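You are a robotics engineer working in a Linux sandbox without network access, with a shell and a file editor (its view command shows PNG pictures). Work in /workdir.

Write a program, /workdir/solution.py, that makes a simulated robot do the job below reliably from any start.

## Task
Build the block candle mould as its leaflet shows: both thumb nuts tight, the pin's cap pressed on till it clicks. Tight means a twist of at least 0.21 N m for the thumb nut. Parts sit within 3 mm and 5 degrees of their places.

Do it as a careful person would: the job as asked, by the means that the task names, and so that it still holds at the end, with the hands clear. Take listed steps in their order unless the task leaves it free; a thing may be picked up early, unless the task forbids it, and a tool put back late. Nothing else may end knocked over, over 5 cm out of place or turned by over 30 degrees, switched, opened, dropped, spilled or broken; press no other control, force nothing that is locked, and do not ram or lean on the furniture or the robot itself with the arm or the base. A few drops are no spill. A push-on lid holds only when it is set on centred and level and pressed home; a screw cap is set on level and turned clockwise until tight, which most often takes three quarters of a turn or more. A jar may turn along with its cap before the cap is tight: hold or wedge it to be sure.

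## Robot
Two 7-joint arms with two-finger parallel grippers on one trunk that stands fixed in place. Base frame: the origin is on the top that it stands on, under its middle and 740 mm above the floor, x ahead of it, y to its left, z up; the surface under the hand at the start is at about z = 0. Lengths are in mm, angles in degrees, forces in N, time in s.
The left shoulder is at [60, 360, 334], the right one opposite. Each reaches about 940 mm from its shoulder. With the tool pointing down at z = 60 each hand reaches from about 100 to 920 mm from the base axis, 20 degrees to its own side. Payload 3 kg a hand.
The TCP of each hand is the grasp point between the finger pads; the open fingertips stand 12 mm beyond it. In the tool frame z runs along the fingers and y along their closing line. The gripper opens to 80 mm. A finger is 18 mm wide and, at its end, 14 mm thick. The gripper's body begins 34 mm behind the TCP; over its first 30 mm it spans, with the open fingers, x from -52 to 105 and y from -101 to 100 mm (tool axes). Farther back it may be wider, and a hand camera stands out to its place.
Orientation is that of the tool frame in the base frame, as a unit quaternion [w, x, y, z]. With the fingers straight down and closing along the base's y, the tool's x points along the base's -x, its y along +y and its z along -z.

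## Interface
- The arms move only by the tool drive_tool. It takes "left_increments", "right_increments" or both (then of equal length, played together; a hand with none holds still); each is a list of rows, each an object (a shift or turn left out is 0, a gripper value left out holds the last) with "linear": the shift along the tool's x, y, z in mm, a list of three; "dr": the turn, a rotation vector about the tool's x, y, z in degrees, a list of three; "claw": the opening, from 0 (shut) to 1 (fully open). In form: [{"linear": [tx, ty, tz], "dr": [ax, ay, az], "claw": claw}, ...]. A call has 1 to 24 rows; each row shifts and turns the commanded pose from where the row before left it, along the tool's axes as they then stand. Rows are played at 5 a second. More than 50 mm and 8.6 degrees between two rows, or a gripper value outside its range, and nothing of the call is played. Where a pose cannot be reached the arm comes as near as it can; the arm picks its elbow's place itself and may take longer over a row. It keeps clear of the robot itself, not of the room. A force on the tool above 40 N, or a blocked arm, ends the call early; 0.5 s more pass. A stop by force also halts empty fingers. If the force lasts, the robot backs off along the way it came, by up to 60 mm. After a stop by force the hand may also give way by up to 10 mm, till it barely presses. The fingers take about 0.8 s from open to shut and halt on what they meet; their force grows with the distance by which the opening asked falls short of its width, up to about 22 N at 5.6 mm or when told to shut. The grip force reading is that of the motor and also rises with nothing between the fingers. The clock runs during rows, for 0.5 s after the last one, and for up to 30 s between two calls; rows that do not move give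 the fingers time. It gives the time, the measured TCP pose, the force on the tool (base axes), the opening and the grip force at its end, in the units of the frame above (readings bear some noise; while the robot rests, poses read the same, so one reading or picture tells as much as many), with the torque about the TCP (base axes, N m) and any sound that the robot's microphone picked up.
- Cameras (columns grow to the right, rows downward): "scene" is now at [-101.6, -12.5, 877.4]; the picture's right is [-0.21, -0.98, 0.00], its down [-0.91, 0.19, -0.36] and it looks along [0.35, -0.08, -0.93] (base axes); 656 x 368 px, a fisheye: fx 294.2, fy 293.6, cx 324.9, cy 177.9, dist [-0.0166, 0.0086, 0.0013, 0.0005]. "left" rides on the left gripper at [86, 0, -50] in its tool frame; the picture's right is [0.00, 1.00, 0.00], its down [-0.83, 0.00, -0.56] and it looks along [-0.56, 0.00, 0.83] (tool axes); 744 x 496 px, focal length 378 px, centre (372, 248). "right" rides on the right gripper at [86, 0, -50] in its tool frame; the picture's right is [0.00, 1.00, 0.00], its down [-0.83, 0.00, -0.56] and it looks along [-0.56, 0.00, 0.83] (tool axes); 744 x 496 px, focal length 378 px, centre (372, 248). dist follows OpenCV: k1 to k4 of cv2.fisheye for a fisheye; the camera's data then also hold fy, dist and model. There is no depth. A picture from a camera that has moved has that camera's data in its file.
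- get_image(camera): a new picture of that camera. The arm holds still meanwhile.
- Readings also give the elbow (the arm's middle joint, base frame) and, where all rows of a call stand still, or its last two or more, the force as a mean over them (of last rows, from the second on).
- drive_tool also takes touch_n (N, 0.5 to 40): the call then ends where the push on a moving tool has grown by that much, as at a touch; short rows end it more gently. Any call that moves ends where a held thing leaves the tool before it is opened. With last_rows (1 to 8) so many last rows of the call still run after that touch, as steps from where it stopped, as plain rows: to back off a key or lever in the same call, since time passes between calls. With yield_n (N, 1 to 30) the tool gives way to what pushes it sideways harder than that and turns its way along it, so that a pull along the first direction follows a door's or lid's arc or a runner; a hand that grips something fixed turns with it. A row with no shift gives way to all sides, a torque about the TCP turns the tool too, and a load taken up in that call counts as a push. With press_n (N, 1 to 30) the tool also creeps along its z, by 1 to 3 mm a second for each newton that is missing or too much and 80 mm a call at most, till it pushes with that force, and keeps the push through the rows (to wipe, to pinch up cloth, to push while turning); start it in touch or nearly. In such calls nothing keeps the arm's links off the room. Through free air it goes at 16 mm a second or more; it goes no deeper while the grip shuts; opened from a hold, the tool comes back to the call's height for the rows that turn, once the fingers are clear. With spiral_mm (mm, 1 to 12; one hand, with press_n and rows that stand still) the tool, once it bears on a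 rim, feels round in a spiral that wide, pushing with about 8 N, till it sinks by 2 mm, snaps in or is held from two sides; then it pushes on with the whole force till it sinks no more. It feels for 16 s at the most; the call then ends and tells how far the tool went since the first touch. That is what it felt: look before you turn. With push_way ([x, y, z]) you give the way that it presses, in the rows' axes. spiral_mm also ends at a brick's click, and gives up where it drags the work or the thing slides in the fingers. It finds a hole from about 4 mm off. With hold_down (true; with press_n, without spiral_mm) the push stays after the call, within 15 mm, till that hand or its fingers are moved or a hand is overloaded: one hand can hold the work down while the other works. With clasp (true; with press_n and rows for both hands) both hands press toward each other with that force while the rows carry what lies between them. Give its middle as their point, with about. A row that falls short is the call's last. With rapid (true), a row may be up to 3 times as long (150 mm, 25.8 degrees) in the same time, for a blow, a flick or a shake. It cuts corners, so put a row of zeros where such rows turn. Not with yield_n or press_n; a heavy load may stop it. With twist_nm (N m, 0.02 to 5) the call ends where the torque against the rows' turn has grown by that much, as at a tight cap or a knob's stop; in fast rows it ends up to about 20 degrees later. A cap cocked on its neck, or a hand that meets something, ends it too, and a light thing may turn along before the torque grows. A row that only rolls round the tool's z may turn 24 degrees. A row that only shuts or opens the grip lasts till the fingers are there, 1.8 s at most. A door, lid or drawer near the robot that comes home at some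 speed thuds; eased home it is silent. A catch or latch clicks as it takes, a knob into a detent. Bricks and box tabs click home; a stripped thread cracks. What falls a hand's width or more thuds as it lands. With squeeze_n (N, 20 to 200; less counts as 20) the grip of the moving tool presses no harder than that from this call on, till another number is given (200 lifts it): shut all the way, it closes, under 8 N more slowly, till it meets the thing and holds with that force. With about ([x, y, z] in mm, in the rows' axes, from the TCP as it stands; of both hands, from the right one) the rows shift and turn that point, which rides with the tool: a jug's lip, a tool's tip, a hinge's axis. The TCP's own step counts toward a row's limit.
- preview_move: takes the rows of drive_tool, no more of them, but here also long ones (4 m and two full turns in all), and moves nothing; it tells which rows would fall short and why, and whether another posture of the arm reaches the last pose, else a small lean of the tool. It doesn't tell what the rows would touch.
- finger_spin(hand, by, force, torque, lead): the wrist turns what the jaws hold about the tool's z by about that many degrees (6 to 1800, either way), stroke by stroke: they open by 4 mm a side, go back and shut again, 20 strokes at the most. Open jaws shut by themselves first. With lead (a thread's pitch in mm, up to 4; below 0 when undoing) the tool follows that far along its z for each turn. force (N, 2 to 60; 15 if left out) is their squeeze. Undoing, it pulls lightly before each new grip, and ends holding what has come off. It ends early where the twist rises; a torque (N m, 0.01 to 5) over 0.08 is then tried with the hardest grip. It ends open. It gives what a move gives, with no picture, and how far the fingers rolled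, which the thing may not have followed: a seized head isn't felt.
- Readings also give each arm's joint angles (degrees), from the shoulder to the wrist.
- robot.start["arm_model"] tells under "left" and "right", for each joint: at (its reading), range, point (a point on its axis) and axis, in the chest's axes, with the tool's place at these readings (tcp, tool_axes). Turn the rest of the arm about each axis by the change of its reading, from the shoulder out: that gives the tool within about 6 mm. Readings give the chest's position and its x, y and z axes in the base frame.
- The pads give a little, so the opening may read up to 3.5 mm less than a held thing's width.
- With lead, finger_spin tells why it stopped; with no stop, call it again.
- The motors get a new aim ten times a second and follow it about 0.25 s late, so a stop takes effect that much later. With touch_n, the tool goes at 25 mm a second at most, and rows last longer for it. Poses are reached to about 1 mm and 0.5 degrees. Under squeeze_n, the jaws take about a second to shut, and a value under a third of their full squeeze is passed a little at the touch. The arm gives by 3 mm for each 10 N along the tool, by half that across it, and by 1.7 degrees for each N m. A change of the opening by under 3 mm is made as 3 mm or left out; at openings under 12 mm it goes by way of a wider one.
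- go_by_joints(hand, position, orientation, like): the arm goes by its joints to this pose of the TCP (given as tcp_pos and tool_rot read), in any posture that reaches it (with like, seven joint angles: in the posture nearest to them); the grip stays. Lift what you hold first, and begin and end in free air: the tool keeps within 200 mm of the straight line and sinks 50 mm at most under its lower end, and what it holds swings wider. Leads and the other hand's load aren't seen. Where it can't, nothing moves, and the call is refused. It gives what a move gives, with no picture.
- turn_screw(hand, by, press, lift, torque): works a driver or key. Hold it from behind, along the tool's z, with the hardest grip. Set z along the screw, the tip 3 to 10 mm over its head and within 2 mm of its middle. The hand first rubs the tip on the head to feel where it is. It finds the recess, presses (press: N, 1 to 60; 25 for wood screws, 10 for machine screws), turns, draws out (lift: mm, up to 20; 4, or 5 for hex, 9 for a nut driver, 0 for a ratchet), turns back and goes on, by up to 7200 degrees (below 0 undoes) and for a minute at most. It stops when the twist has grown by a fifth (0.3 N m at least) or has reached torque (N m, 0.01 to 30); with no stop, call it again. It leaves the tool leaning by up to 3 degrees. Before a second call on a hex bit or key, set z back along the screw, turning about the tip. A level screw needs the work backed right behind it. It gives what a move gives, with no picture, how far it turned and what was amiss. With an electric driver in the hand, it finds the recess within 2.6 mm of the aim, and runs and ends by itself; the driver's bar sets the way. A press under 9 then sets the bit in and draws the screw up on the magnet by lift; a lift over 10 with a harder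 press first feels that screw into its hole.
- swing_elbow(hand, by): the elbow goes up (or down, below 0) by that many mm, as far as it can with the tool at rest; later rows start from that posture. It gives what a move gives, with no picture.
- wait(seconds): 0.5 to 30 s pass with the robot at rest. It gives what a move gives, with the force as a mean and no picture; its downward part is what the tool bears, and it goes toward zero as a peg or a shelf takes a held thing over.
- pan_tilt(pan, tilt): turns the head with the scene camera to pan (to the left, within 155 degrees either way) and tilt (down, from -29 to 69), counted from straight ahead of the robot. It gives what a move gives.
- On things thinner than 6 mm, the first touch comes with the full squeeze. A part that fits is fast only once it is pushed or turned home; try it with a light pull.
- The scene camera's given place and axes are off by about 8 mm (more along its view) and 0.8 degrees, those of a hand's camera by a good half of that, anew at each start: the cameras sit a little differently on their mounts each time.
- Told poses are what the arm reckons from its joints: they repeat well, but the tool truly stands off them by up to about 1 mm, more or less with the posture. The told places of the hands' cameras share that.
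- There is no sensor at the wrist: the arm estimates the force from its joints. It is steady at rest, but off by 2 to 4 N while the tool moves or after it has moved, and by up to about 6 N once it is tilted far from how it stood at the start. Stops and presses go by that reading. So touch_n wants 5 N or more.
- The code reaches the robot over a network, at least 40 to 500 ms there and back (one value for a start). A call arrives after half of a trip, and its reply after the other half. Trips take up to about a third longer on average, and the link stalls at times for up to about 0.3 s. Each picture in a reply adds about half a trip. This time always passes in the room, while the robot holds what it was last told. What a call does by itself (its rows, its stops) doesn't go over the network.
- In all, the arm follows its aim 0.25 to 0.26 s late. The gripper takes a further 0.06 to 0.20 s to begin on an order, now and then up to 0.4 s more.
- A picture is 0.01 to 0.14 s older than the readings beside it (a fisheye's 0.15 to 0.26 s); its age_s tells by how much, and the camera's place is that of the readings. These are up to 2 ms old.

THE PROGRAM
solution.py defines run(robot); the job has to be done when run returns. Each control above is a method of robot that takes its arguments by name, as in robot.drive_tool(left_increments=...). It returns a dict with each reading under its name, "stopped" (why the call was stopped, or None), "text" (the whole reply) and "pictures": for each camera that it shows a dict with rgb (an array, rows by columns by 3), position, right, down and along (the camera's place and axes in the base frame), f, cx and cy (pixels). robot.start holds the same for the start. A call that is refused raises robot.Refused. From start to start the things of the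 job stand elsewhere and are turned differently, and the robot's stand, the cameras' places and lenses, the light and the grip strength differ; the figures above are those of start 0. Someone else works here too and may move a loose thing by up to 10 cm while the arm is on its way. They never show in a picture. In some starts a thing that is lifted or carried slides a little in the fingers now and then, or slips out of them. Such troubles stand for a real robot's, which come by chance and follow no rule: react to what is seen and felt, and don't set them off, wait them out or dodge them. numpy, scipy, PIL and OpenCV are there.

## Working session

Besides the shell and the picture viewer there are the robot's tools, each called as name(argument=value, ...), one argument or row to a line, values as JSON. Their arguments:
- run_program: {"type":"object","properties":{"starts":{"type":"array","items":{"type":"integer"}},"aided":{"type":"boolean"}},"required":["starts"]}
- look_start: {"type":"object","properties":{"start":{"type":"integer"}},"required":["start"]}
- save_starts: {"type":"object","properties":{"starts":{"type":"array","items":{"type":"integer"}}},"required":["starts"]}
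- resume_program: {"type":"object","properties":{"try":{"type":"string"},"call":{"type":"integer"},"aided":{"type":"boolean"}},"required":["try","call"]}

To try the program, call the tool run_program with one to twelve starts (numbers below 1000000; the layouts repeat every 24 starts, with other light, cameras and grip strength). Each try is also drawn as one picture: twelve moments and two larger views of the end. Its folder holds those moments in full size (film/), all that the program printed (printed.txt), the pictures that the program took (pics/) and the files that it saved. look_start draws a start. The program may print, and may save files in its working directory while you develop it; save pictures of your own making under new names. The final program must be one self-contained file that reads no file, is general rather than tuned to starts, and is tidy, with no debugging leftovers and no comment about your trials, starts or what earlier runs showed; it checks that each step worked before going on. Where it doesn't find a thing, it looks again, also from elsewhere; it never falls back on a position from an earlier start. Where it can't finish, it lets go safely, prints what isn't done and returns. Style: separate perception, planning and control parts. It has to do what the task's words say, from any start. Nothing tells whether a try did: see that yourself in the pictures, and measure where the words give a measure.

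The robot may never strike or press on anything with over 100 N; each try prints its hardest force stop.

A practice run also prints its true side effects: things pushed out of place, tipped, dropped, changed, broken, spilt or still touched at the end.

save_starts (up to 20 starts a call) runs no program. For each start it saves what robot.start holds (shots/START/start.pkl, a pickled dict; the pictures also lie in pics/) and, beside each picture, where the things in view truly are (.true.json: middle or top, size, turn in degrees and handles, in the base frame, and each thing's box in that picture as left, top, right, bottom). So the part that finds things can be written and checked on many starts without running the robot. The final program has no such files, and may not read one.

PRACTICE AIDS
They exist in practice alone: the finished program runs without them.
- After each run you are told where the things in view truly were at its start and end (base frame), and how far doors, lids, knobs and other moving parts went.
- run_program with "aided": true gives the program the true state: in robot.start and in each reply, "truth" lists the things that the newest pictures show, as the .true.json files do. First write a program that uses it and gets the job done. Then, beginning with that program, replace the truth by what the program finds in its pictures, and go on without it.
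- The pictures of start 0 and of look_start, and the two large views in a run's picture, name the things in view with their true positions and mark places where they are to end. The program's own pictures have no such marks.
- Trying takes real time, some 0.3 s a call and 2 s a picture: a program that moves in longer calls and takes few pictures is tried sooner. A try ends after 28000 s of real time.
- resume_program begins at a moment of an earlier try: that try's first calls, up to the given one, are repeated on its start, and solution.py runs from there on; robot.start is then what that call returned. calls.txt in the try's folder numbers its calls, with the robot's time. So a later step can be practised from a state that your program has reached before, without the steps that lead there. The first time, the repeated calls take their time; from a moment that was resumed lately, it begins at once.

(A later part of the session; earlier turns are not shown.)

```bash
cd /workdir && cat src/40_arm_model.py src/50_planner.py
```

```text
# ================================================================================================
# Planning
# ================================================================================================

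class ArmModel:
    """Kinematics and rough bulk of one arm. A posture is a row of seven joint readings."""

    # Per joint: the twist and the side step from the joint before, then the step along the axis.
    LINKS = [turn(x=twist) @ shift(aside, 0, along) for twist, aside, along in (
        (0, 0, 0), (-90, 0, 0), (90, 0, 316), (90, 82.5, 0), (-90, -82.5, 384), (90, 0, 0), (90, 88, 207))]
    ZERO = np.array([0, 0, 0, 0, 0, 180, 180.0])
    # Balls (x, y, z, radius) that fill the pedestal and each link; the last link is the tool.
    BALLS = (
        ((0, 0, -295, 76), (-75, 0, -295, 72), (0, 0, -225, 68)),
        ((0, 0, -160, 58), (0, -20, -100, 58), (0, -45, -50, 58), (0, -68, 0, 60)),
        ((0, 0, 68, 60), (0, -50, 45, 58), (0, -100, 20, 58), (0, -160, 0, 58)),
        ((0, 0, -90, 56), (40, 30, -35, 56), (82.5, 55, 0, 56)),
        ((0, 0, 55, 56), (-40, 35, 30, 56), (-82.5, 95, 0, 56)),
        ((0, 0, -230, 56), (0, 45, -180, 44), (0, 75, -125, 34), (0, 85, -65, 34), (0, 75, 0, 52)),
        ((0, 0, 0, 50), (45, 0, 0, 48), (88, 35, 0, 46), (88, -15, 0, 46)),
        ((0, 0, -130, 46), (0, 60, -125, 28), (97, 0, -60, 20), (55, 0, -80, 12), (-38, 0, -57, 22),
         *((0, y, z, 24) for y in (-82, -41, 0, 41, 82) for z in (-54, -88)),
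         (0, -48, -5, 18), (0, 48, -5, 18)),
    )
    LINK_OF = np.concatenate([[k] * len(balls) for k, balls in enumerate(BALLS)])
    RADII = np.array([ball[3] for balls in BALLS for ball in balls], float)
    MAST = np.array([(-30, 0, 30, 58), (15, 0, 95, 34), (-30, 0, 95, 34),
                     *((-45 - 0.09 * z, 0, 110 + z, 26) for z in range(0, 700, 35)),
                     (-130, 0, 880, 90)], float)

    def __init__(self, told, chest):
        self.shoulder = np.array(told['point'][0]) + chest
        self.limits = np.array(told['range'], float)
        side = np.sign(told['axis'][0][2])
        self.sense = np.array([side, 1, side, -1, side, -1, side])

    @classmethod
    def _link(cls, k, angles):
        spin = np.zeros(np.shape(angles) + (4, 4))
        spin[..., 0, 0] = spin[..., 1, 1] = np.cos(angles)
        spin[..., 1, 0] = np.sin(angles)
        spin[..., 0, 1] = -spin[..., 1, 0]
        spin[..., 2, 2] = spin[..., 3, 3] = 1
        return cls.LINKS[k] @ spin

    def frames(self, postures):
        """The frames of the pedestal and the seven links, for rows of postures."""
        angles = np.radians(np.atleast_2d(postures) * self.sense + self.ZERO)
        frames = [np.broadcast_to(shift(*self.shoulder), (len(angles), 4, 4))]
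        for k in range(7):
            frames.append(frames[-1] @ self._link(k, angles[:, k]))
        return frames

    def balls(self, postures):
        return np.concatenate([(frame @ np.c_[np.array(balls)[:, :3], np.ones(len(balls))].T)[:, :3]
                               for frame, balls in zip(self.frames(postures), self.BALLS)],
                              axis=2).transpose(0, 2, 1)

    def postures(self, pose, spacing=2.5):
        """The postures within the joint limits that reach a pose, for a sweep of the last joint."""
        last = np.radians(np.arange(*self.limits[6], spacing) * self.sense[6] + self.ZERO[6])
        wrist = pose @ inverse(self._link(6, last))
        seen = (inverse(wrist) @ np.r_[self.shoulder, 1])[:, :3]
        upper, lower = np.hypot(316, 82.5), np.hypot(384, 82.5)
        with np.errstate(invalid='ignore', divide='ignore'):
            bend = np.arccos(((seen ** 2).sum(1) - upper ** 2 - lower ** 2) / (2 * upper * lower))
            elbow = -bend - np.arctan2(82.5, 316) - np.arctan2(82.5, 384)
            along = inverse(self._link(3, np.nan_to_num(elbow)) @ self._link(4, 0.0)) @ [0, 0, -316, 1]
            roll = np.arcsin(seen[:, 2] / along[:, 0])
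        found = []
        for fifth in (roll, np.pi - roll):
            sixth = (np.arctan2(along[:, 2], along[:, 0] * np.cos(fifth))
                     - np.arctan2(seen[:, 1], seen[:, 0]))
            forearm = self._link(3, elbow) @ self._link(4, fifth) @ self._link(5, sixth)
            ball = wrist[:, :3, :3] @ forearm[:, :3, :3].transpose(0, 2, 1)
            for sign in (1, -1):
                found.append(np.c_[np.arctan2(sign * ball[:, 1, 2], sign * ball[:, 0, 2]),
                                   sign * np.arccos(np.clip(ball[:, 2, 2], -1, 1)),
                                   np.arctan2(sign * ball[:, 2, 1], -sign * ball[:, 2, 0]),
                                   elbow, fifth, sixth, last])
        middle = self.limits.mean(axis=1)
        found = (np.degrees(np.concatenate(found)) - self.ZERO) * self.sense
        found = (found - middle + 180) % 360 - 180 + middle
        return found[self.slack(found).min(axis=1) >= 0]

    def jacobians(self, postures):
        """The tool's poses, and how they move with each joint: mm per radian, and radians times 200."""
        frames = np.stack(self.frames(postures)[1:], axis=1)
        axes = frames[..., :3, 2] * self.sense[:, None]
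        moves = np.cross(axes, frames[:, -1:, :3, 3] - frames[..., :3, 3])
        return frames[:, -1], np.concatenate([moves, 200 * axes], axis=2).transpose(0, 2, 1)

    def follow(self, postures, poses):
        """The postures that lead through close poses with the least motion; not a number where none does."""
        chain = []
        for pose in poses:
            for _ in range(2):
                now, jacobians = self.jacobians(np.nan_to_num(postures))
                spin = pose[:3, :3] @ now[:, :3, :3].transpose(0, 2, 1)
                error = np.c_[pose[:3, 3] - now[:, :3, 3], 100 * (spin - spin.transpose(0, 2, 1))[:, [2, 0, 1], [1, 2, 0]]]
                across = jacobians.transpose(0, 2, 1)
                change = across @ np.linalg.solve(jacobians @ across + np.eye(6), error[..., None])
                postures = postures + np.degrees(change[..., 0])
            postures = np.where(np.abs(error).max(axis=1, keepdims=True) < 5, postures, np.nan)
            chain.append(postures)
        return np.array(chain)

    def slack(self, postures):
        """How far each joint is from its nearer limit."""
        return np.minimum(postures - self.limits[:, 0], self.limits[:, 1] - postures)

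    @staticmethod
    def _gap(centres, radii, others, other_radii):
        spans = np.linalg.norm(centres[:, :, None] - others[:, None], axis=-1)
        return (spans - radii[:, None] - other_radii).min(axis=(1, 2))

    def own_gap(self, balls):
        """The least gap between the far links and the arm's own near links or the mast."""
        hand, near, moving = self.LINK_OF >= 6, self.LINK_OF <= 2, self.LINK_OF >= 3
        forearm, foot = self.LINK_OF == 5, self.LINK_OF <= 1
        return np.min([
            self._gap(balls[:, hand], self.RADII[hand], balls[:, near], self.RADII[near]),
            self._gap(balls[:, forearm], self.RADII[forearm], balls[:, foot], self.RADII[foot]),
            self._gap(balls[:, moving], self.RADII[moving], self.MAST[None, :, :3], self.MAST[:, 3])],
            axis=0)

    def gap_to_arm(self, balls, other):
        return self._gap(balls, self.RADII, other, self.RADII)


class Clutter:
    """Points on the skins of the things that an arm has to keep clear of."""

    def __init__(self, things):
        self.points = np.concatenate([[(0, 0, -999)], *(carry(thing.pose, thing.kind.shape.skin) for thing in things)])
        self.tree = cKDTree(self.points[::3])

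    def distance(self, points):
        return np.minimum(self.tree.query(points, distance_upper_bound=150)[0], 150)

    def near(self, pose, reach):
        """The points within a level reach of a pose."""
        return self.points[np.linalg.norm(self.points[:, :2] - pose[:2, 3], axis=1) < reach]


class Scene:
    """What the program knows of the things on the table."""

    def __init__(self):
        self.things, self.table = [], None

    def all_of(self, kind):
        return [thing for thing in self.things if thing.kind is kind]

    def blockers(self, *without):
        return [(thing.pose, thing.kind.shape.solids) for thing in self.things if thing not in without]

    def clutter(self, *without):
        return Clutter([thing for thing in self.things if thing not in without])


@dataclass(eq=False)
class Route:
    """A way between a gate high over the table and a pose for work, listed from the top down."""
    poses: list
    posture: np.ndarray  # at the gate
    cost: float


@dataclass(eq=False)
class Move:
    """How one arm takes a part to a seat."""
    side: str
    thing: Thing
    hold: Hold
    fetch: Route
    seat: Seat
    twin: np.ndarray
    drop: float
    bring: Route
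    cost: float


GATE_HEIGHT = 330.0
ROOM = box((-400, 720), (-1000, 560), (12, 1400))  # the arms stay within this
PARKED = {'left': upright(300, 370, 540) @ FINGERS_DOWN, 'right': upright(250, -590, 540, -45) @ FINGERS_DOWN}


def gap_to_solids(points, pose, solids):
    """The least distance from some points to each of some boxes at a pose, up to 10 mm."""
    local = (points - pose[:3, 3]) @ pose[:3, :3]
    near = ((local > solids[:, 0].min(axis=0) - 10) & (local < solids[:, 1].max(axis=0) + 10)).all(axis=1)
    return box_distance(local[near], solids).min(axis=0, initial=10)


def hand_is_clear(points, poses, opening):
    solids = hand_solids(opening)
    needed = np.where(np.arange(len(solids)) < 6, 0.8, 4.0)
    for pose in poses:
        lowest = pose[2, 3] + (solids * pose[2, :3]).min(axis=1).sum(axis=1)
        if (lowest < needed).any() or (
                gap_to_solids(points[points[:, 2] > lowest.min() - 5], pose, solids) < needed).any():
            return False
    return True


def opening_for(hold, taking):
    return min(80.0, max(hold.width + (16 if taking else 8), 13))


class Planner:
    """Chooses the arm, the hold and the arm's postures for each move of a part."""

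    def __init__(self, scene, models):
        self.scene, self.models = scene, models
        self.refused = set()
        self.parked = {}
        for side, model in models.items():
            postures = model.postures(PARKED[side])
            plain = [yaw_of(PARKED[side] @ FINGERS_DOWN), 0, 0]
            self.parked[side] = postures[np.abs(postures[:, [0, 2, 4]] - plain).sum(axis=1).argmin()]
        self.other_arm = {side: models[other].balls(self.parked[other])
                          for side, other in itertools.permutations(models)}

    @staticmethod
    def key(side, pose):
        return side, tuple(np.round(pose[:3, 3] / 2)), tuple(np.round(pose[:3, :3].ravel() * 20))

    def gaps(self, side, postures, clutter):
        """For each posture, the arm's gaps to its own body, to the other arm and to the room's things."""
        model = self.models[side]
        balls = model.balls(postures)
        links = (model.LINK_OF >= 3) & (model.LINK_OF <= 6)
        room = np.minimum(-box_distance(balls[:, links], [ROOM])[..., 0], clutter.distance(balls[:, links]))
        return np.c_[model.own_gap(balls), model.gap_to_arm(balls, self.other_arm[side]),
                     (room - model.RADII[links]).min(axis=1)]

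    def strain(self, side, postures, clutter):
        """How awkward each posture is; infinite where the arm is at a limit or too near anything."""
        model, strain = self.models[side], np.full(len(postures), np.inf)
        usable = np.nan_to_num(model.slack(postures).min(axis=1)) >= 1.5
        if usable.any():
            postures = postures[usable]
            agility = np.linalg.svd(model.jacobians(postures)[1], compute_uv=False)[:, -1]
            margins = np.c_[model.slack(postures) / 15, (agility - 15) / 50,
                            (self.gaps(side, postures, clutter) - [26, 26, 0]) / [40, 40, 25]]
            costs = 4 * (np.clip(1 - margins, 0, 1) ** 2).sum(axis=1) + np.abs(postures[:, [2, 4]]).sum(axis=1) / 300
            strain[usable] = np.where(margins.min(axis=1) > 0, costs, np.inf)
        return strain

    def stances(self, side, pose, clutter):
        """The usable postures for a pose, easiest first, and their strains."""
        postures = self.models[side].postures(pose)
        strain = self.strain(side, postures, clutter)
        order = np.argsort(strain)[:np.isfinite(strain).sum()]
        return postures[order], strain[order]

    def sweep_is_clear(self, side, start, end, clutter, load):
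        """Whether the arm and its load stay in free air while the joints turn evenly."""
        model = self.models[side]
        postures = np.linspace(start, end, int(np.abs(end - start).max() / 4) + 2)
        hand, tools = model.LINK_OF == 7, model.frames(postures)[-1]
        gaps = [*(self.gaps(side, postures, clutter) - [14, 14, 0]).T,
                (clutter.distance(model.balls(postures)[:, hand]) - model.RADII[hand]).min(axis=1),
                tools[:, 2, 3] - GATE_HEIGHT + 60]
        if load is not None:
            gaps.append(clutter.distance([carry(tool, load) for tool in tools]).min(axis=1))
        return all(gap.min() >= min(12, gap[0], gap[-1]) - 1 for gap in gaps)

    def way(self, side, start, end, clutter, load=None):
        """Postures that lead from one posture in free air to another. The load is a held part's points."""
        if self.sweep_is_clear(side, start, end, clutter, load):
            return [end]
        chance = np.random.default_rng(0)
        for spread in (20, 35, 55):
            vias = start + chance.uniform(0.2, 0.8, (1500, 1)) * (end - start) + chance.normal(0, spread, (1500, 7))
            tools = self.models[side].frames(vias)[-1]
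            vias = vias[(tools[:, 2, 3] > GATE_HEIGHT) & (tools[:, 2, 2] < -0.4)]
            vias = vias[self.strain(side, vias, clutter) < 5]
            vias = sorted(vias, key=lambda via: np.linalg.norm(via - start) + np.linalg.norm(via - end))[:30]
            firsts = [via for via in vias if self.sweep_is_clear(side, start, via, clutter, load)]
            lasts = [via for via in vias if self.sweep_is_clear(side, via, end, clutter, load)]
            for first, last in sorted(itertools.product(firsts, lasts), key=lambda pair: pair[0] is not pair[1]):
                if self.sweep_is_clear(side, first, last, clutter, load):
                    return [first, end] if first is last else [first, last, end]
        raise Trouble('there is no free way for the arm')

    def route(self, side, work, rise, opening, clutter, load, limit=np.inf):
        """The easiest route to a pose whose last stretch runs straight down, or None.

        The load is the pose of a held part in the tool's frame and its boxes.
        """
        model, near = self.models[side], clutter.near(work, 300)
        if self.key(side, work) in self.refused or not hand_is_clear(near, [work], opening):
            return None
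        starts, strain = self.stances(side, work, clutter)
        if not len(starts) or strain[0] > limit:
            return None
        lifted = between(work, shift(z=rise) @ work, 12)
        if not hand_is_clear(near, lifted, opening):
            return None
        some = np.unique((np.linspace(0, 1, 20) ** 2 * (len(starts) - 1)).astype(int))
        starts, strain = model.follow(starts[some], lifted[1::2])[-1], strain[some]
        outward, best = unit(np.r_[work[:2, 3] - model.shoulder[:2], 0]), None
        for bow in (0, 45, 90, -45, -90):
            above = shift(*bow * outward) @ shift(z=40) @ lifted[-1]
            corners = [work, lifted[-1], above, shift(z=max(GATE_HEIGHT - above[2, 3], 1)) @ above]
            way = [pose for start, end in zip(corners[1:], corners[2:]) for pose in between(start, end, 28)]
            if hand_is_clear(near, way, opening) and all(
                    gap_to_solids(near, pose @ load[0], load[1]).min() > 3 for pose in way):
                chain = model.follow(starts, way)
                worst = self.strain(side, chain[::-2].reshape(-1, 7), clutter).reshape(-1, len(starts)).max(axis=0)
                cramped = np.nan_to_num(model.slack(chain)).min(axis=(0, 2)) < 8
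                costs = strain + 0.3 * worst + 2.5 * cramped + abs(bow) / 150
                if costs.min() < (np.inf if best is None else best.cost):
                    best = Route(corners[::-1], chain[-1][costs.argmin()], costs.min())
                if costs.min() < strain[0] + 1:
                    break
        return best

    def direct(self, thing, seats, sides, holds=None, fetched=True):
        """The easiest move of a part to one of the seats in one hold, or None.

        Sides gives the cost of using each arm. A part that isn't fetched is in the hand already.
        """
        clutter, routes, best = self.scene.clutter(thing), {}, None

        def route(side, work, rise, opening, hold, limit):
            key = self.key(side, work), opening
            if key not in routes:
                load = inverse(hold.pose), thing.kind.shape.solids
                routes[key] = self.route(side, work, rise, opening, clutter, load, limit)
            return routes[key]

        options = itertools.product(sides, holds or thing.kind.holds)
        for side, hold in sorted(options, key=lambda option: sides[option[0]] + option[1].cost):
            spent = sides[side] + hold.cost
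            limit = np.inf if best is None else best.cost - spent - 0.8
            if limit < 0:
                break
            ends = list(self.ends(seats, hold, clutter))
            fetch = Route([], None, 0.0)
            if ends and fetched:
                fetch = route(side, thing.pose @ hold.pose, 20, opening_for(hold, True), hold, 2 * limit)
            for seat, twin, drop, work in ends if fetch else ():
                bring = route(side, work, seat.depth - drop + 22, opening_for(hold, False), hold, limit)
                cost = np.inf if bring is None else spent + 0.5 * fetch.cost + bring.cost + drop / 25
                if cost < (np.inf if best is None else best.cost):
                    best = Move(side, thing, hold, fetch, seat, twin, drop, bring, cost)
        return best

    @staticmethod
    def ends(seats, hold, clutter):
        """The ways in which the hand has room to set a part on a seat: with the least drop for each twin."""
        for seat in seats:
            near = clutter.near(seat.pose, 300)
            for twin in seat.kind.twins if seat.takes(hold) else ():
                for drop in seat.drops:
                    work = shift(z=drop) @ seat.pose @ twin @ hold.pose
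                    if hand_is_clear(near, [work], opening_for(hold, False)):
                        yield seat, twin, drop, work
                        break

    def free_spots(self, thing):
        """Seats for a part on bare table, those with most room for the arms first."""
        clutter = self.scene.clutter(thing)
        radius = np.linalg.norm(thing.kind.shape.corners[:, :2], axis=1).max()
        spots = lattice(20, 180, 500, 0) + [320, -200, 0]
        spots = spots[(self.scene.table.room(spots) > radius + 8) & (clutter.distance(spots) > radius + 15)]
        reach = np.linalg.norm(spots[:, :2] - self.models['right'].shoulder[:2], axis=1)
        merit = clutter.distance(spots + [0, 0, 90]) + np.minimum(clutter.distance(spots), 70) - np.maximum(np.abs(reach - 440) - 130, 0)
        chosen = []
        for spot in spots[np.argsort(-merit)]:
            if len(chosen) < 8 and all(np.linalg.norm(spot - other) > 60 for other in chosen):
                chosen.append(spot)
        return [Seat(thing.kind, upright(*spot, yaw), 0) for spot in chosen
                for yaw in np.arange(0, thing.kind.period or 1, 45)]

    def relay(self, thing, seats, sides):
        """A move that sets a part down where a direct move can take it to one of the seats, or None."""
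        best, place = None, (thing.place, thing.on)
        for spot in self.free_spots(thing):
            thing.put(spot.pose)
            second = self.direct(thing, seats, sides)
            thing.place, thing.on = place
            first = second and self.direct(thing, [spot], sides)
            if first:
                first.cost += second.cost + 3
                if best is None or first.cost < best.cost:
                    best = first
                if second.cost < 5:
                    break
        return best

    def move(self, things, seats, sides):
        """The next move toward having one of some parts on one of some seats, or None."""
        moves = [self.direct(thing, seats, sides) for thing in things]
        if not any(move and move.cost < 9 for move in moves):
            moves += [self.relay(thing, seats, sides) for thing in things]
        return min(filter(None, moves), key=lambda move: move.cost, default=None)
```

```bash
cd /workdir && cat src/60_control.py src/70_lookout.py src/80_job.py
```

```text
# ================================================================================================
# Control
# ================================================================================================

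class Refusal(Trouble):
    """The robot would not carry out a call."""


class Link:
    """The connection to the robot. It keeps the latest readings."""

    def __init__(self, robot):
        self.robot, self.readings = robot, robot.start

    def call(self, name, **arguments):
        try:
            reply = getattr(self.robot, name)(**arguments)
        except self.robot.Refused as refusal:
            raise Refusal(f'{name} was refused: {refusal}') from None
        if 'clock' in reply:
            self.readings = reply
        return reply


def camera_pose(picture):
    pose = shift(*picture['position'])
    pose[:3, :3] = Rotation.from_matrix(np.c_[picture['right'], picture['down'], picture['along']]).as_matrix()
    return pose


class Arm:
    """One arm with its gripper and its camera."""

    def __init__(self, link, side, model, told_mount):
        self.link, self.side, self.model = link, side, model
        self.told_mount, self.mount, self.calibrated = told_mount, told_mount, False

    def reading(self, name):
        return np.array(self.link.readings[f'{self.side}_{name}'], float)

    @property
    def tool(self):
        return tool_pose(self.link.readings, self.side)

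    @property
    def opening(self):
        return float(self.reading('gripper_width'))

    def look(self):
        picture = self.link.call('get_image', camera=self.side)['pictures'][self.side]
        return View(picture, camera_pose(picture) @ inverse(self.told_mount), self.mount, self.opening)

    def play(self, rows, **options):
        return self.link.call('drive_tool', **{f'{self.side}_increments': rows}, **options)

    def drive(self, poses, **options):
        """Moves the tool through poses, one to a row. Gives why it was stopped, or None."""
        steps = [as_step(inverse(start) @ end) for start, end in zip([self.tool, *poses], poses)]
        rows = [{'linear': step[:3].tolist(), 'dr': step[3:].tolist()} for step in steps]
        for first in range(0, len(rows), 24):
            stopped = self.play(rows[first:first + 24], **options)['stopped']
            if stopped:
                return stopped
        return None

    def glide(self, *corners, pace=10.0, **options):
        """Moves the tool in straight lines through free air and lets it come to rest."""
        poses = [pose for start, end in zip([self.tool, *corners], corners) for pose in between(start, end, pace, 5)]
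        stopped = self.drive([*poses, poses[-1]], **options)
        miss = as_step(inverse(self.tool) @ corners[-1])
        if stopped or np.linalg.norm(miss[:3]) > 4 or np.linalg.norm(miss[3:]) > 2:
            raise Trouble(f'the {self.side} hand ended {np.linalg.norm(miss[:3]):.0f} mm short ({stopped})')

    def approach(self, pose, points, within=0.35):
        """Comes down onto a pose, anew till some points of the tool's frame are plumb over their aims.

        The joints stick on short steps, so each correction is made on a way up and down again.
        """
        for _ in range(6):
            miss = np.linalg.norm((carry(self.tool, points) - carry(pose, points))[:, :2], axis=1).max()
            if miss <= within:
                break
            aim = self.tool @ nudge((1 if miss > 1 else 0.7) * as_step(inverse(self.tool) @ pose))
            self.drive([shift(z=height) @ aim for height in (3, 6, 4, 2, 0)])

    def sink(self, depth, pace=2.0, **options):
        """Moves straight down. Gives by how much the hand fell short."""
        goal = shift(z=-depth) @ self.tool
        self.drive(between(self.tool, goal, pace), **options)
        return self.tool[2, 3] - goal[2, 3]

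    def feel(self, reach, force):
        """Presses down and feels round in a spiral for a hole."""
        return self.play([{}] * 2, press_n=force, spiral_mm=reach, push_way=(-self.tool[2, :3]).tolist())

    def swing(self, posture):
        pose = self.model.frames(posture)[-1][0]
        quaternion = np.roll(Rotation.from_matrix(pose[:3, :3]).as_quat(), 1)
        reply = self.link.call('go_by_joints', hand=self.side, position=pose[:3, 3].tolist(),
                               orientation=quaternion.tolist(), like=posture.tolist())
        if reply['stopped']:
            raise Trouble(f'the {self.side} arm was stopped ({reply["stopped"]})')

    def grip(self, opening):
        self.play([{'claw': float(np.clip(opening / 80, 0, 1))}, {}])


def tool_pose(readings, side):
    pose = shift(*readings[f'{side}_tcp_pos'])
    pose[:3, :3] = Rotation.from_quat(np.roll(readings[f'{side}_tool_rot'], -1)).as_matrix()
    return pose


class Pilot:
    """Takes the arms through free air. One works while the other is parked."""

    def __init__(self, arms, planner):
        self.arms, self.planner, self.working = arms, planner, None

    def begin(self):
        for arm in self.arms.values():
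            arm.glide(shift(-60, 0, max(400 - arm.tool[2, 3], 0)) @ arm.tool, pace=30)
        self.arms['left'].swing(self.planner.parked['left'])
        self.working = self.arms['right']

    def travel(self, arm, posture, held=None):
        """Held is a part in the hand and its pose in the tool's frame."""
        if self.working is not arm:
            self.travel(self.working, self.planner.parked[self.working.side])
            self.working = arm
        thing, load = (held[0], carry(held[1], held[0].kind.shape.skin[::5])) if held else (None, None)
        start = arm.reading('joint angles')
        for end in self.planner.way(arm.side, start, posture, self.planner.scene.clutter(thing), load):
            for stage in np.linspace(start, end, int(np.abs(end - start)[:6].max() / 70) + 2)[1:]:
                self.swing(arm, start, stage)
                start = stage

    def swing(self, arm, start, end, splits=2):
        """A swing by the joints. One that the robot refuses is made in halves."""
        try:
            arm.swing(end)
        except Refusal:
            if not splits:
                raise
            self.swing(arm, start, (start + end) / 2, splits - 1)
            self.swing(arm, (start + end) / 2, end, splits - 1)


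OVERVIEWS = ((350, -430), (350, -60))
LOOSE = ((BASE, 1), (RACK, 1), (FRAME, 1), (BAR, 1), (PAD, 1), (NUT, 2), (CAP, 1))
STANDING = (1.5, 1.5, 0.7, 0.15, 0.15, 1.5)  # how far a thing that was found before may seem to be off


class Lookout:
    """Takes pictures and keeps the scene up to date."""

    def __init__(self, scene, planner, pilot):
        self.scene, self.planner, self.pilot = scene, planner, pilot

    def look_at(self, arm, target, distance, yaw, pitch):
        """A picture of a point from so far away, or None where the arm can't go there."""
        pose = shift(*target) @ turn(z=yaw) @ FINGERS_DOWN @ turn(y=pitch)
        pose = pose @ shift(*-carry(arm.told_mount, [0, 0, distance]))
        postures, strain = self.planner.stances(arm.side, pose, self.scene.clutter())
        if not len(postures) or strain[0] > 4:
            return None
        self.pilot.travel(arm, postures[0])
        arm.play([{}])
        return arm.look()

    def calibrate(self, arm, thing):
        """Finds where the arm's camera truly sits, from pictures of a large thing from many sides."""
        facing = np.degrees(np.arctan2(*(thing.pose[:2, 3] - arm.model.shoulder[:2])[::-1]))
        views, poses = [], []
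        for yaw, pitch in ((0, 34), (0, 8), (70, 12), (70, 34), (140, 30), (-70, 34), (-70, 12), (-120, 30), (0, 55)):
            view = self.look_at(arm, carry(thing.pose, [0, 0, 20]), 400, facing + yaw, pitch)
            if view:
                seen = track([view], thing.kind.shape, thing.pose, (7, 7, 5, 1, 1, 2), ())
                if seen.support > 0.6:
                    views.append(view)
                    poses.append(seen.pose)
        if len(views) < 4:
            raise Trouble(f'the {arm.side} camera has too few clear pictures of the {thing.kind.name}')
        arm.mount, miss = true_mount(views, thing.kind.shape, poses)
        arm.calibrated = True
        for view in views:
            view.mount = arm.mount
        thing.put(track(views, thing.kind.shape, thing.pose, (7, 7, 5, 1, 1, 2), ()).pose)
        print('calibrated', len(views), round(miss, 2), as_step(inverse(arm.told_mount) @ arm.mount).round(2), as_step(thing.pose).round(2))

    def survey(self):
        arm = self.pilot.arms['right']
        views = [self.look_at(arm, (x, y, 0), 600, 0, 34) for x, y in OVERVIEWS]
        seen = max((seen for view in views for seen in Table([view]).find(BASE, ())), key=lambda seen: seen.support)
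        base = Thing(BASE, seen.pose)
        self.scene.things = [base]
        self.calibrate(arm, base)
        for view in views:
            view.mount = arm.mount
        table = self.scene.table = Table(views)
        for kind, count in LOOSE[1:]:
            for seen in table.find(kind, self.scene.blockers()):
                if len(self.scene.all_of(kind)) < count and all(apart(seen.pose, other.pose) > 20 for other in self.scene.all_of(kind)):
                    self.scene.things.append(Thing(kind, seen.pose))
                    print(kind.name, as_step(seen.pose).round(1), round(seen.support, 2))
            if kind is RACK:
                rack = self.scene.all_of(RACK)[0]
                for slot in rack_slots(rack):
                    rivals = [other for other in rack_slots(rack) if np.allclose(other.place, slot.place)]
                    if slot.kind is max(rivals, key=lambda other: paint_merit(views, other.kind, other.pose)[0]).kind:
                        self.scene.things.append(Thing(slot.kind, slot.place, rack))
        back = table.covered[table.covered[:, 0] > 430]
        back = back[table.room(back - [18, 0, 0]) > 0]
        for seen in table.find(LEAFLET, self.scene.blockers(), back, (-102, -78)):
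            if len(self.scene.all_of(LEAFLET)) < 2 and all(apart(seen.pose, other.pose) > 400 for other in self.scene.all_of(LEAFLET)):
                self.scene.things.append(Thing(LEAFLET, seen.pose))
                print('leaflet', seen.pose[:3, 3].round(), round(yaw_of(seen.pose)), round(seen.support, 2))


GRIPPED = (0.5, 0.6, 0.3, 0.5, 0.1, 0.5)  # how far a held part may be off, in the tool's axes
SLID = (3, 0.6, 3, 0.5, 4, 0.5)


class Builder:
    def __init__(self, robot, start):
        self.link, self.scene = Link(robot), Scene()
        self.arms = {}
        for side in ('left', 'right'):
            model = ArmModel(start['arm_model'][side], np.array(start['chest position']))
            told_mount = inverse(tool_pose(start, side)) @ camera_pose(start['pictures'][side])
            self.arms[side] = Arm(self.link, side, model, told_mount)
        self.planner = Planner(self.scene, {side: arm.model for side, arm in self.arms.items()})
        self.pilot = Pilot(self.arms, self.planner)
        self.lookout = Lookout(self.scene, self.planner, self.pilot)

    def follow(self, views, thing, deep=True):
        if thing.on is not None and deep:
            self.follow(views, thing.on)
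        slack = np.array(STANDING)
        if thing.on is not None:
            slack = np.array((0.7, 0.7, 0.4, 3.5, 3.5, 2) if thing.kind is PIN and thing.on.kind is BASE else (0.7, 0.7, 0.4, 0.5, 0.5, 1.5))
        if not thing.kind.period:
            slack[5] = 0.01
        seen = track(views, thing.kind.shape, thing.pose, slack, self.scene.blockers(thing))
        if seen.support > 0.5:
            thing.put(seen.pose, thing.on)
        return seen

    def fetch(self, move):
        arm, thing = self.arms[move.side], move.thing
        arm.grip(opening_for(move.hold, True))
        self.pilot.travel(arm, move.fetch.posture)
        planned = thing.pose
        gate, above, rise, work = move.fetch.poses
        arm.play([{}])
        self.follow([arm.look()], thing)
        arm.glide(thing.pose @ inverse(planned) @ above, pace=25)
        self.follow([arm.look()], thing)
        arm.glide(thing.pose @ inverse(planned) @ rise)
        self.follow([arm.look()], thing)
        arm.glide(shift(z=10) @ thing.pose @ move.hold.pose, thing.pose @ move.hold.pose, pace=4, touch_n=8)
        arm.grip(0)
        in_hand = self.taken = inverse(arm.tool) @ thing.pose
        self.squash = arm.opening / move.hold.width if thing.kind is PAD else 1
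        log('gripped', thing.kind.name, arm.opening)
        arm.glide(shift(z=20) @ arm.tool, pace=5)
        arm.glide(above, gate, pace=25)
        return self.in_hand(arm.look(), thing, in_hand)

    def in_hand(self, view, thing, in_hand):
        squash = np.diag([1, self.squash, 1, 1])
        steady, slid = (track([view], thing.kind.shape, view.tool @ squash @ self.taken, slack, self.scene.blockers(thing), view.tool)
                        for slack in (GRIPPED, SLID))
        seen = slid if slid.support > steady.support + 0.2 else steady
        in_hand = inverse(view.tool @ squash) @ seen.pose
        in_hand[:3, :3] = Rotation.from_matrix(in_hand[:3, :3]).as_matrix()
        if seen is slid:
            print('  slid', as_step(in_hand @ inverse(self.taken)))
            self.taken = in_hand
        thing.put(view.tool @ in_hand)
        return in_hand

    def hover(self, move, in_hand, top):
        arm, thing, seat = self.arms[move.side], move.thing, move.seat
        self.pilot.travel(arm, move.bring.posture, (thing, in_hand))
        gate, above, rise, work = move.bring.poses
        arm.glide(above, pace=25)
        for height in (top + 20, top + 7, None):
            view = arm.look()
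            thing.put(view.tool @ in_hand)
            self.follow([view], seat.on)
            for guide in seat.guides:
                self.follow([view], guide.part, False)
            in_hand = self.in_hand(view, thing, in_hand)
            if not thing.kind.period:
                in_hand = in_hand @ turn(z=yaw_of(inverse(view.tool @ in_hand) @ seat.pose @ move.twin))
            if height:
                arm.glide(shift(z=height) @ seat.mouth @ move.twin @ inverse(in_hand), pace=6)
        return in_hand

    def enter(self, arm, home, depth, foot):
        arm.glide(shift(z=depth + 1.5) @ home, pace=2)
        arm.approach(shift(z=depth + 1.5) @ home, foot)
        short = arm.sink(arm.tool[2, 3] - home[2, 3] - max(depth - 3.5, -0.5))
        print('  probe short', round(short, 1), arm.reading('wrist_force'))
        if short > 1.5:
            reply = arm.feel(2.5, 8)
            print('  spiral', as_step(inverse(home) @ arm.tool), reply['text'].split('\n')[-1][:300])

    def bring(self, move, in_hand):
        arm, thing, seat = self.arms[move.side], move.thing, move.seat
        in_hand = self.hover(move, in_hand, seat.depth)
        home = seat.mouth @ move.twin @ inverse(in_hand)
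        foot = carry(in_hand, thing.kind.shape.corners[thing.kind.shape.corners[:, 2] < 4] * bool(thing.kind.period))
        self.enter(arm, home, seat.depth, foot)
        arm.sink(arm.tool[2, 3] - home[2, 3] - (move.drop or -3), 3, touch_n=7)
        print('  down', round(arm.tool[2, 3] - home[2, 3], 1), arm.reading('wrist_force'))
        thing.put(seat.mouth @ move.twin, seat.on)
        seat.part = thing
        return home

    def leave(self, move):
        arm = self.arms[move.side]
        gate, above, rise, work = move.bring.poses
        arm.grip(opening_for(move.hold, False))
        arm.glide(shift(z=25) @ arm.tool, pace=6)
        self.follow([arm.look()], move.thing)
        arm.glide(above, gate, pace=25)
        self.follow([arm.look()], move.thing)
        print('  sits', as_step(inverse(move.seat.pose @ move.twin) @ move.thing.pose))

    def plan(self, seat):
        moves = [self.planner.direct(thing, [seat], {'right': 0}) for thing in self.scene.all_of(seat.kind)
                 if thing.on is not seat.on]
        move = min(filter(None, moves), key=lambda move: move.cost)
        print('plan', seat.kind.name, move.side, move.hold.pose[:3, 3], round(tilt_of(move.hold.pose @ FINGERS_DOWN)), move.drop, round(move.cost, 1))
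        return move

    def build(self):
        self.pilot.begin()
        self.lookout.survey()


def run(robot):
    Builder(robot, robot.start).build()
```

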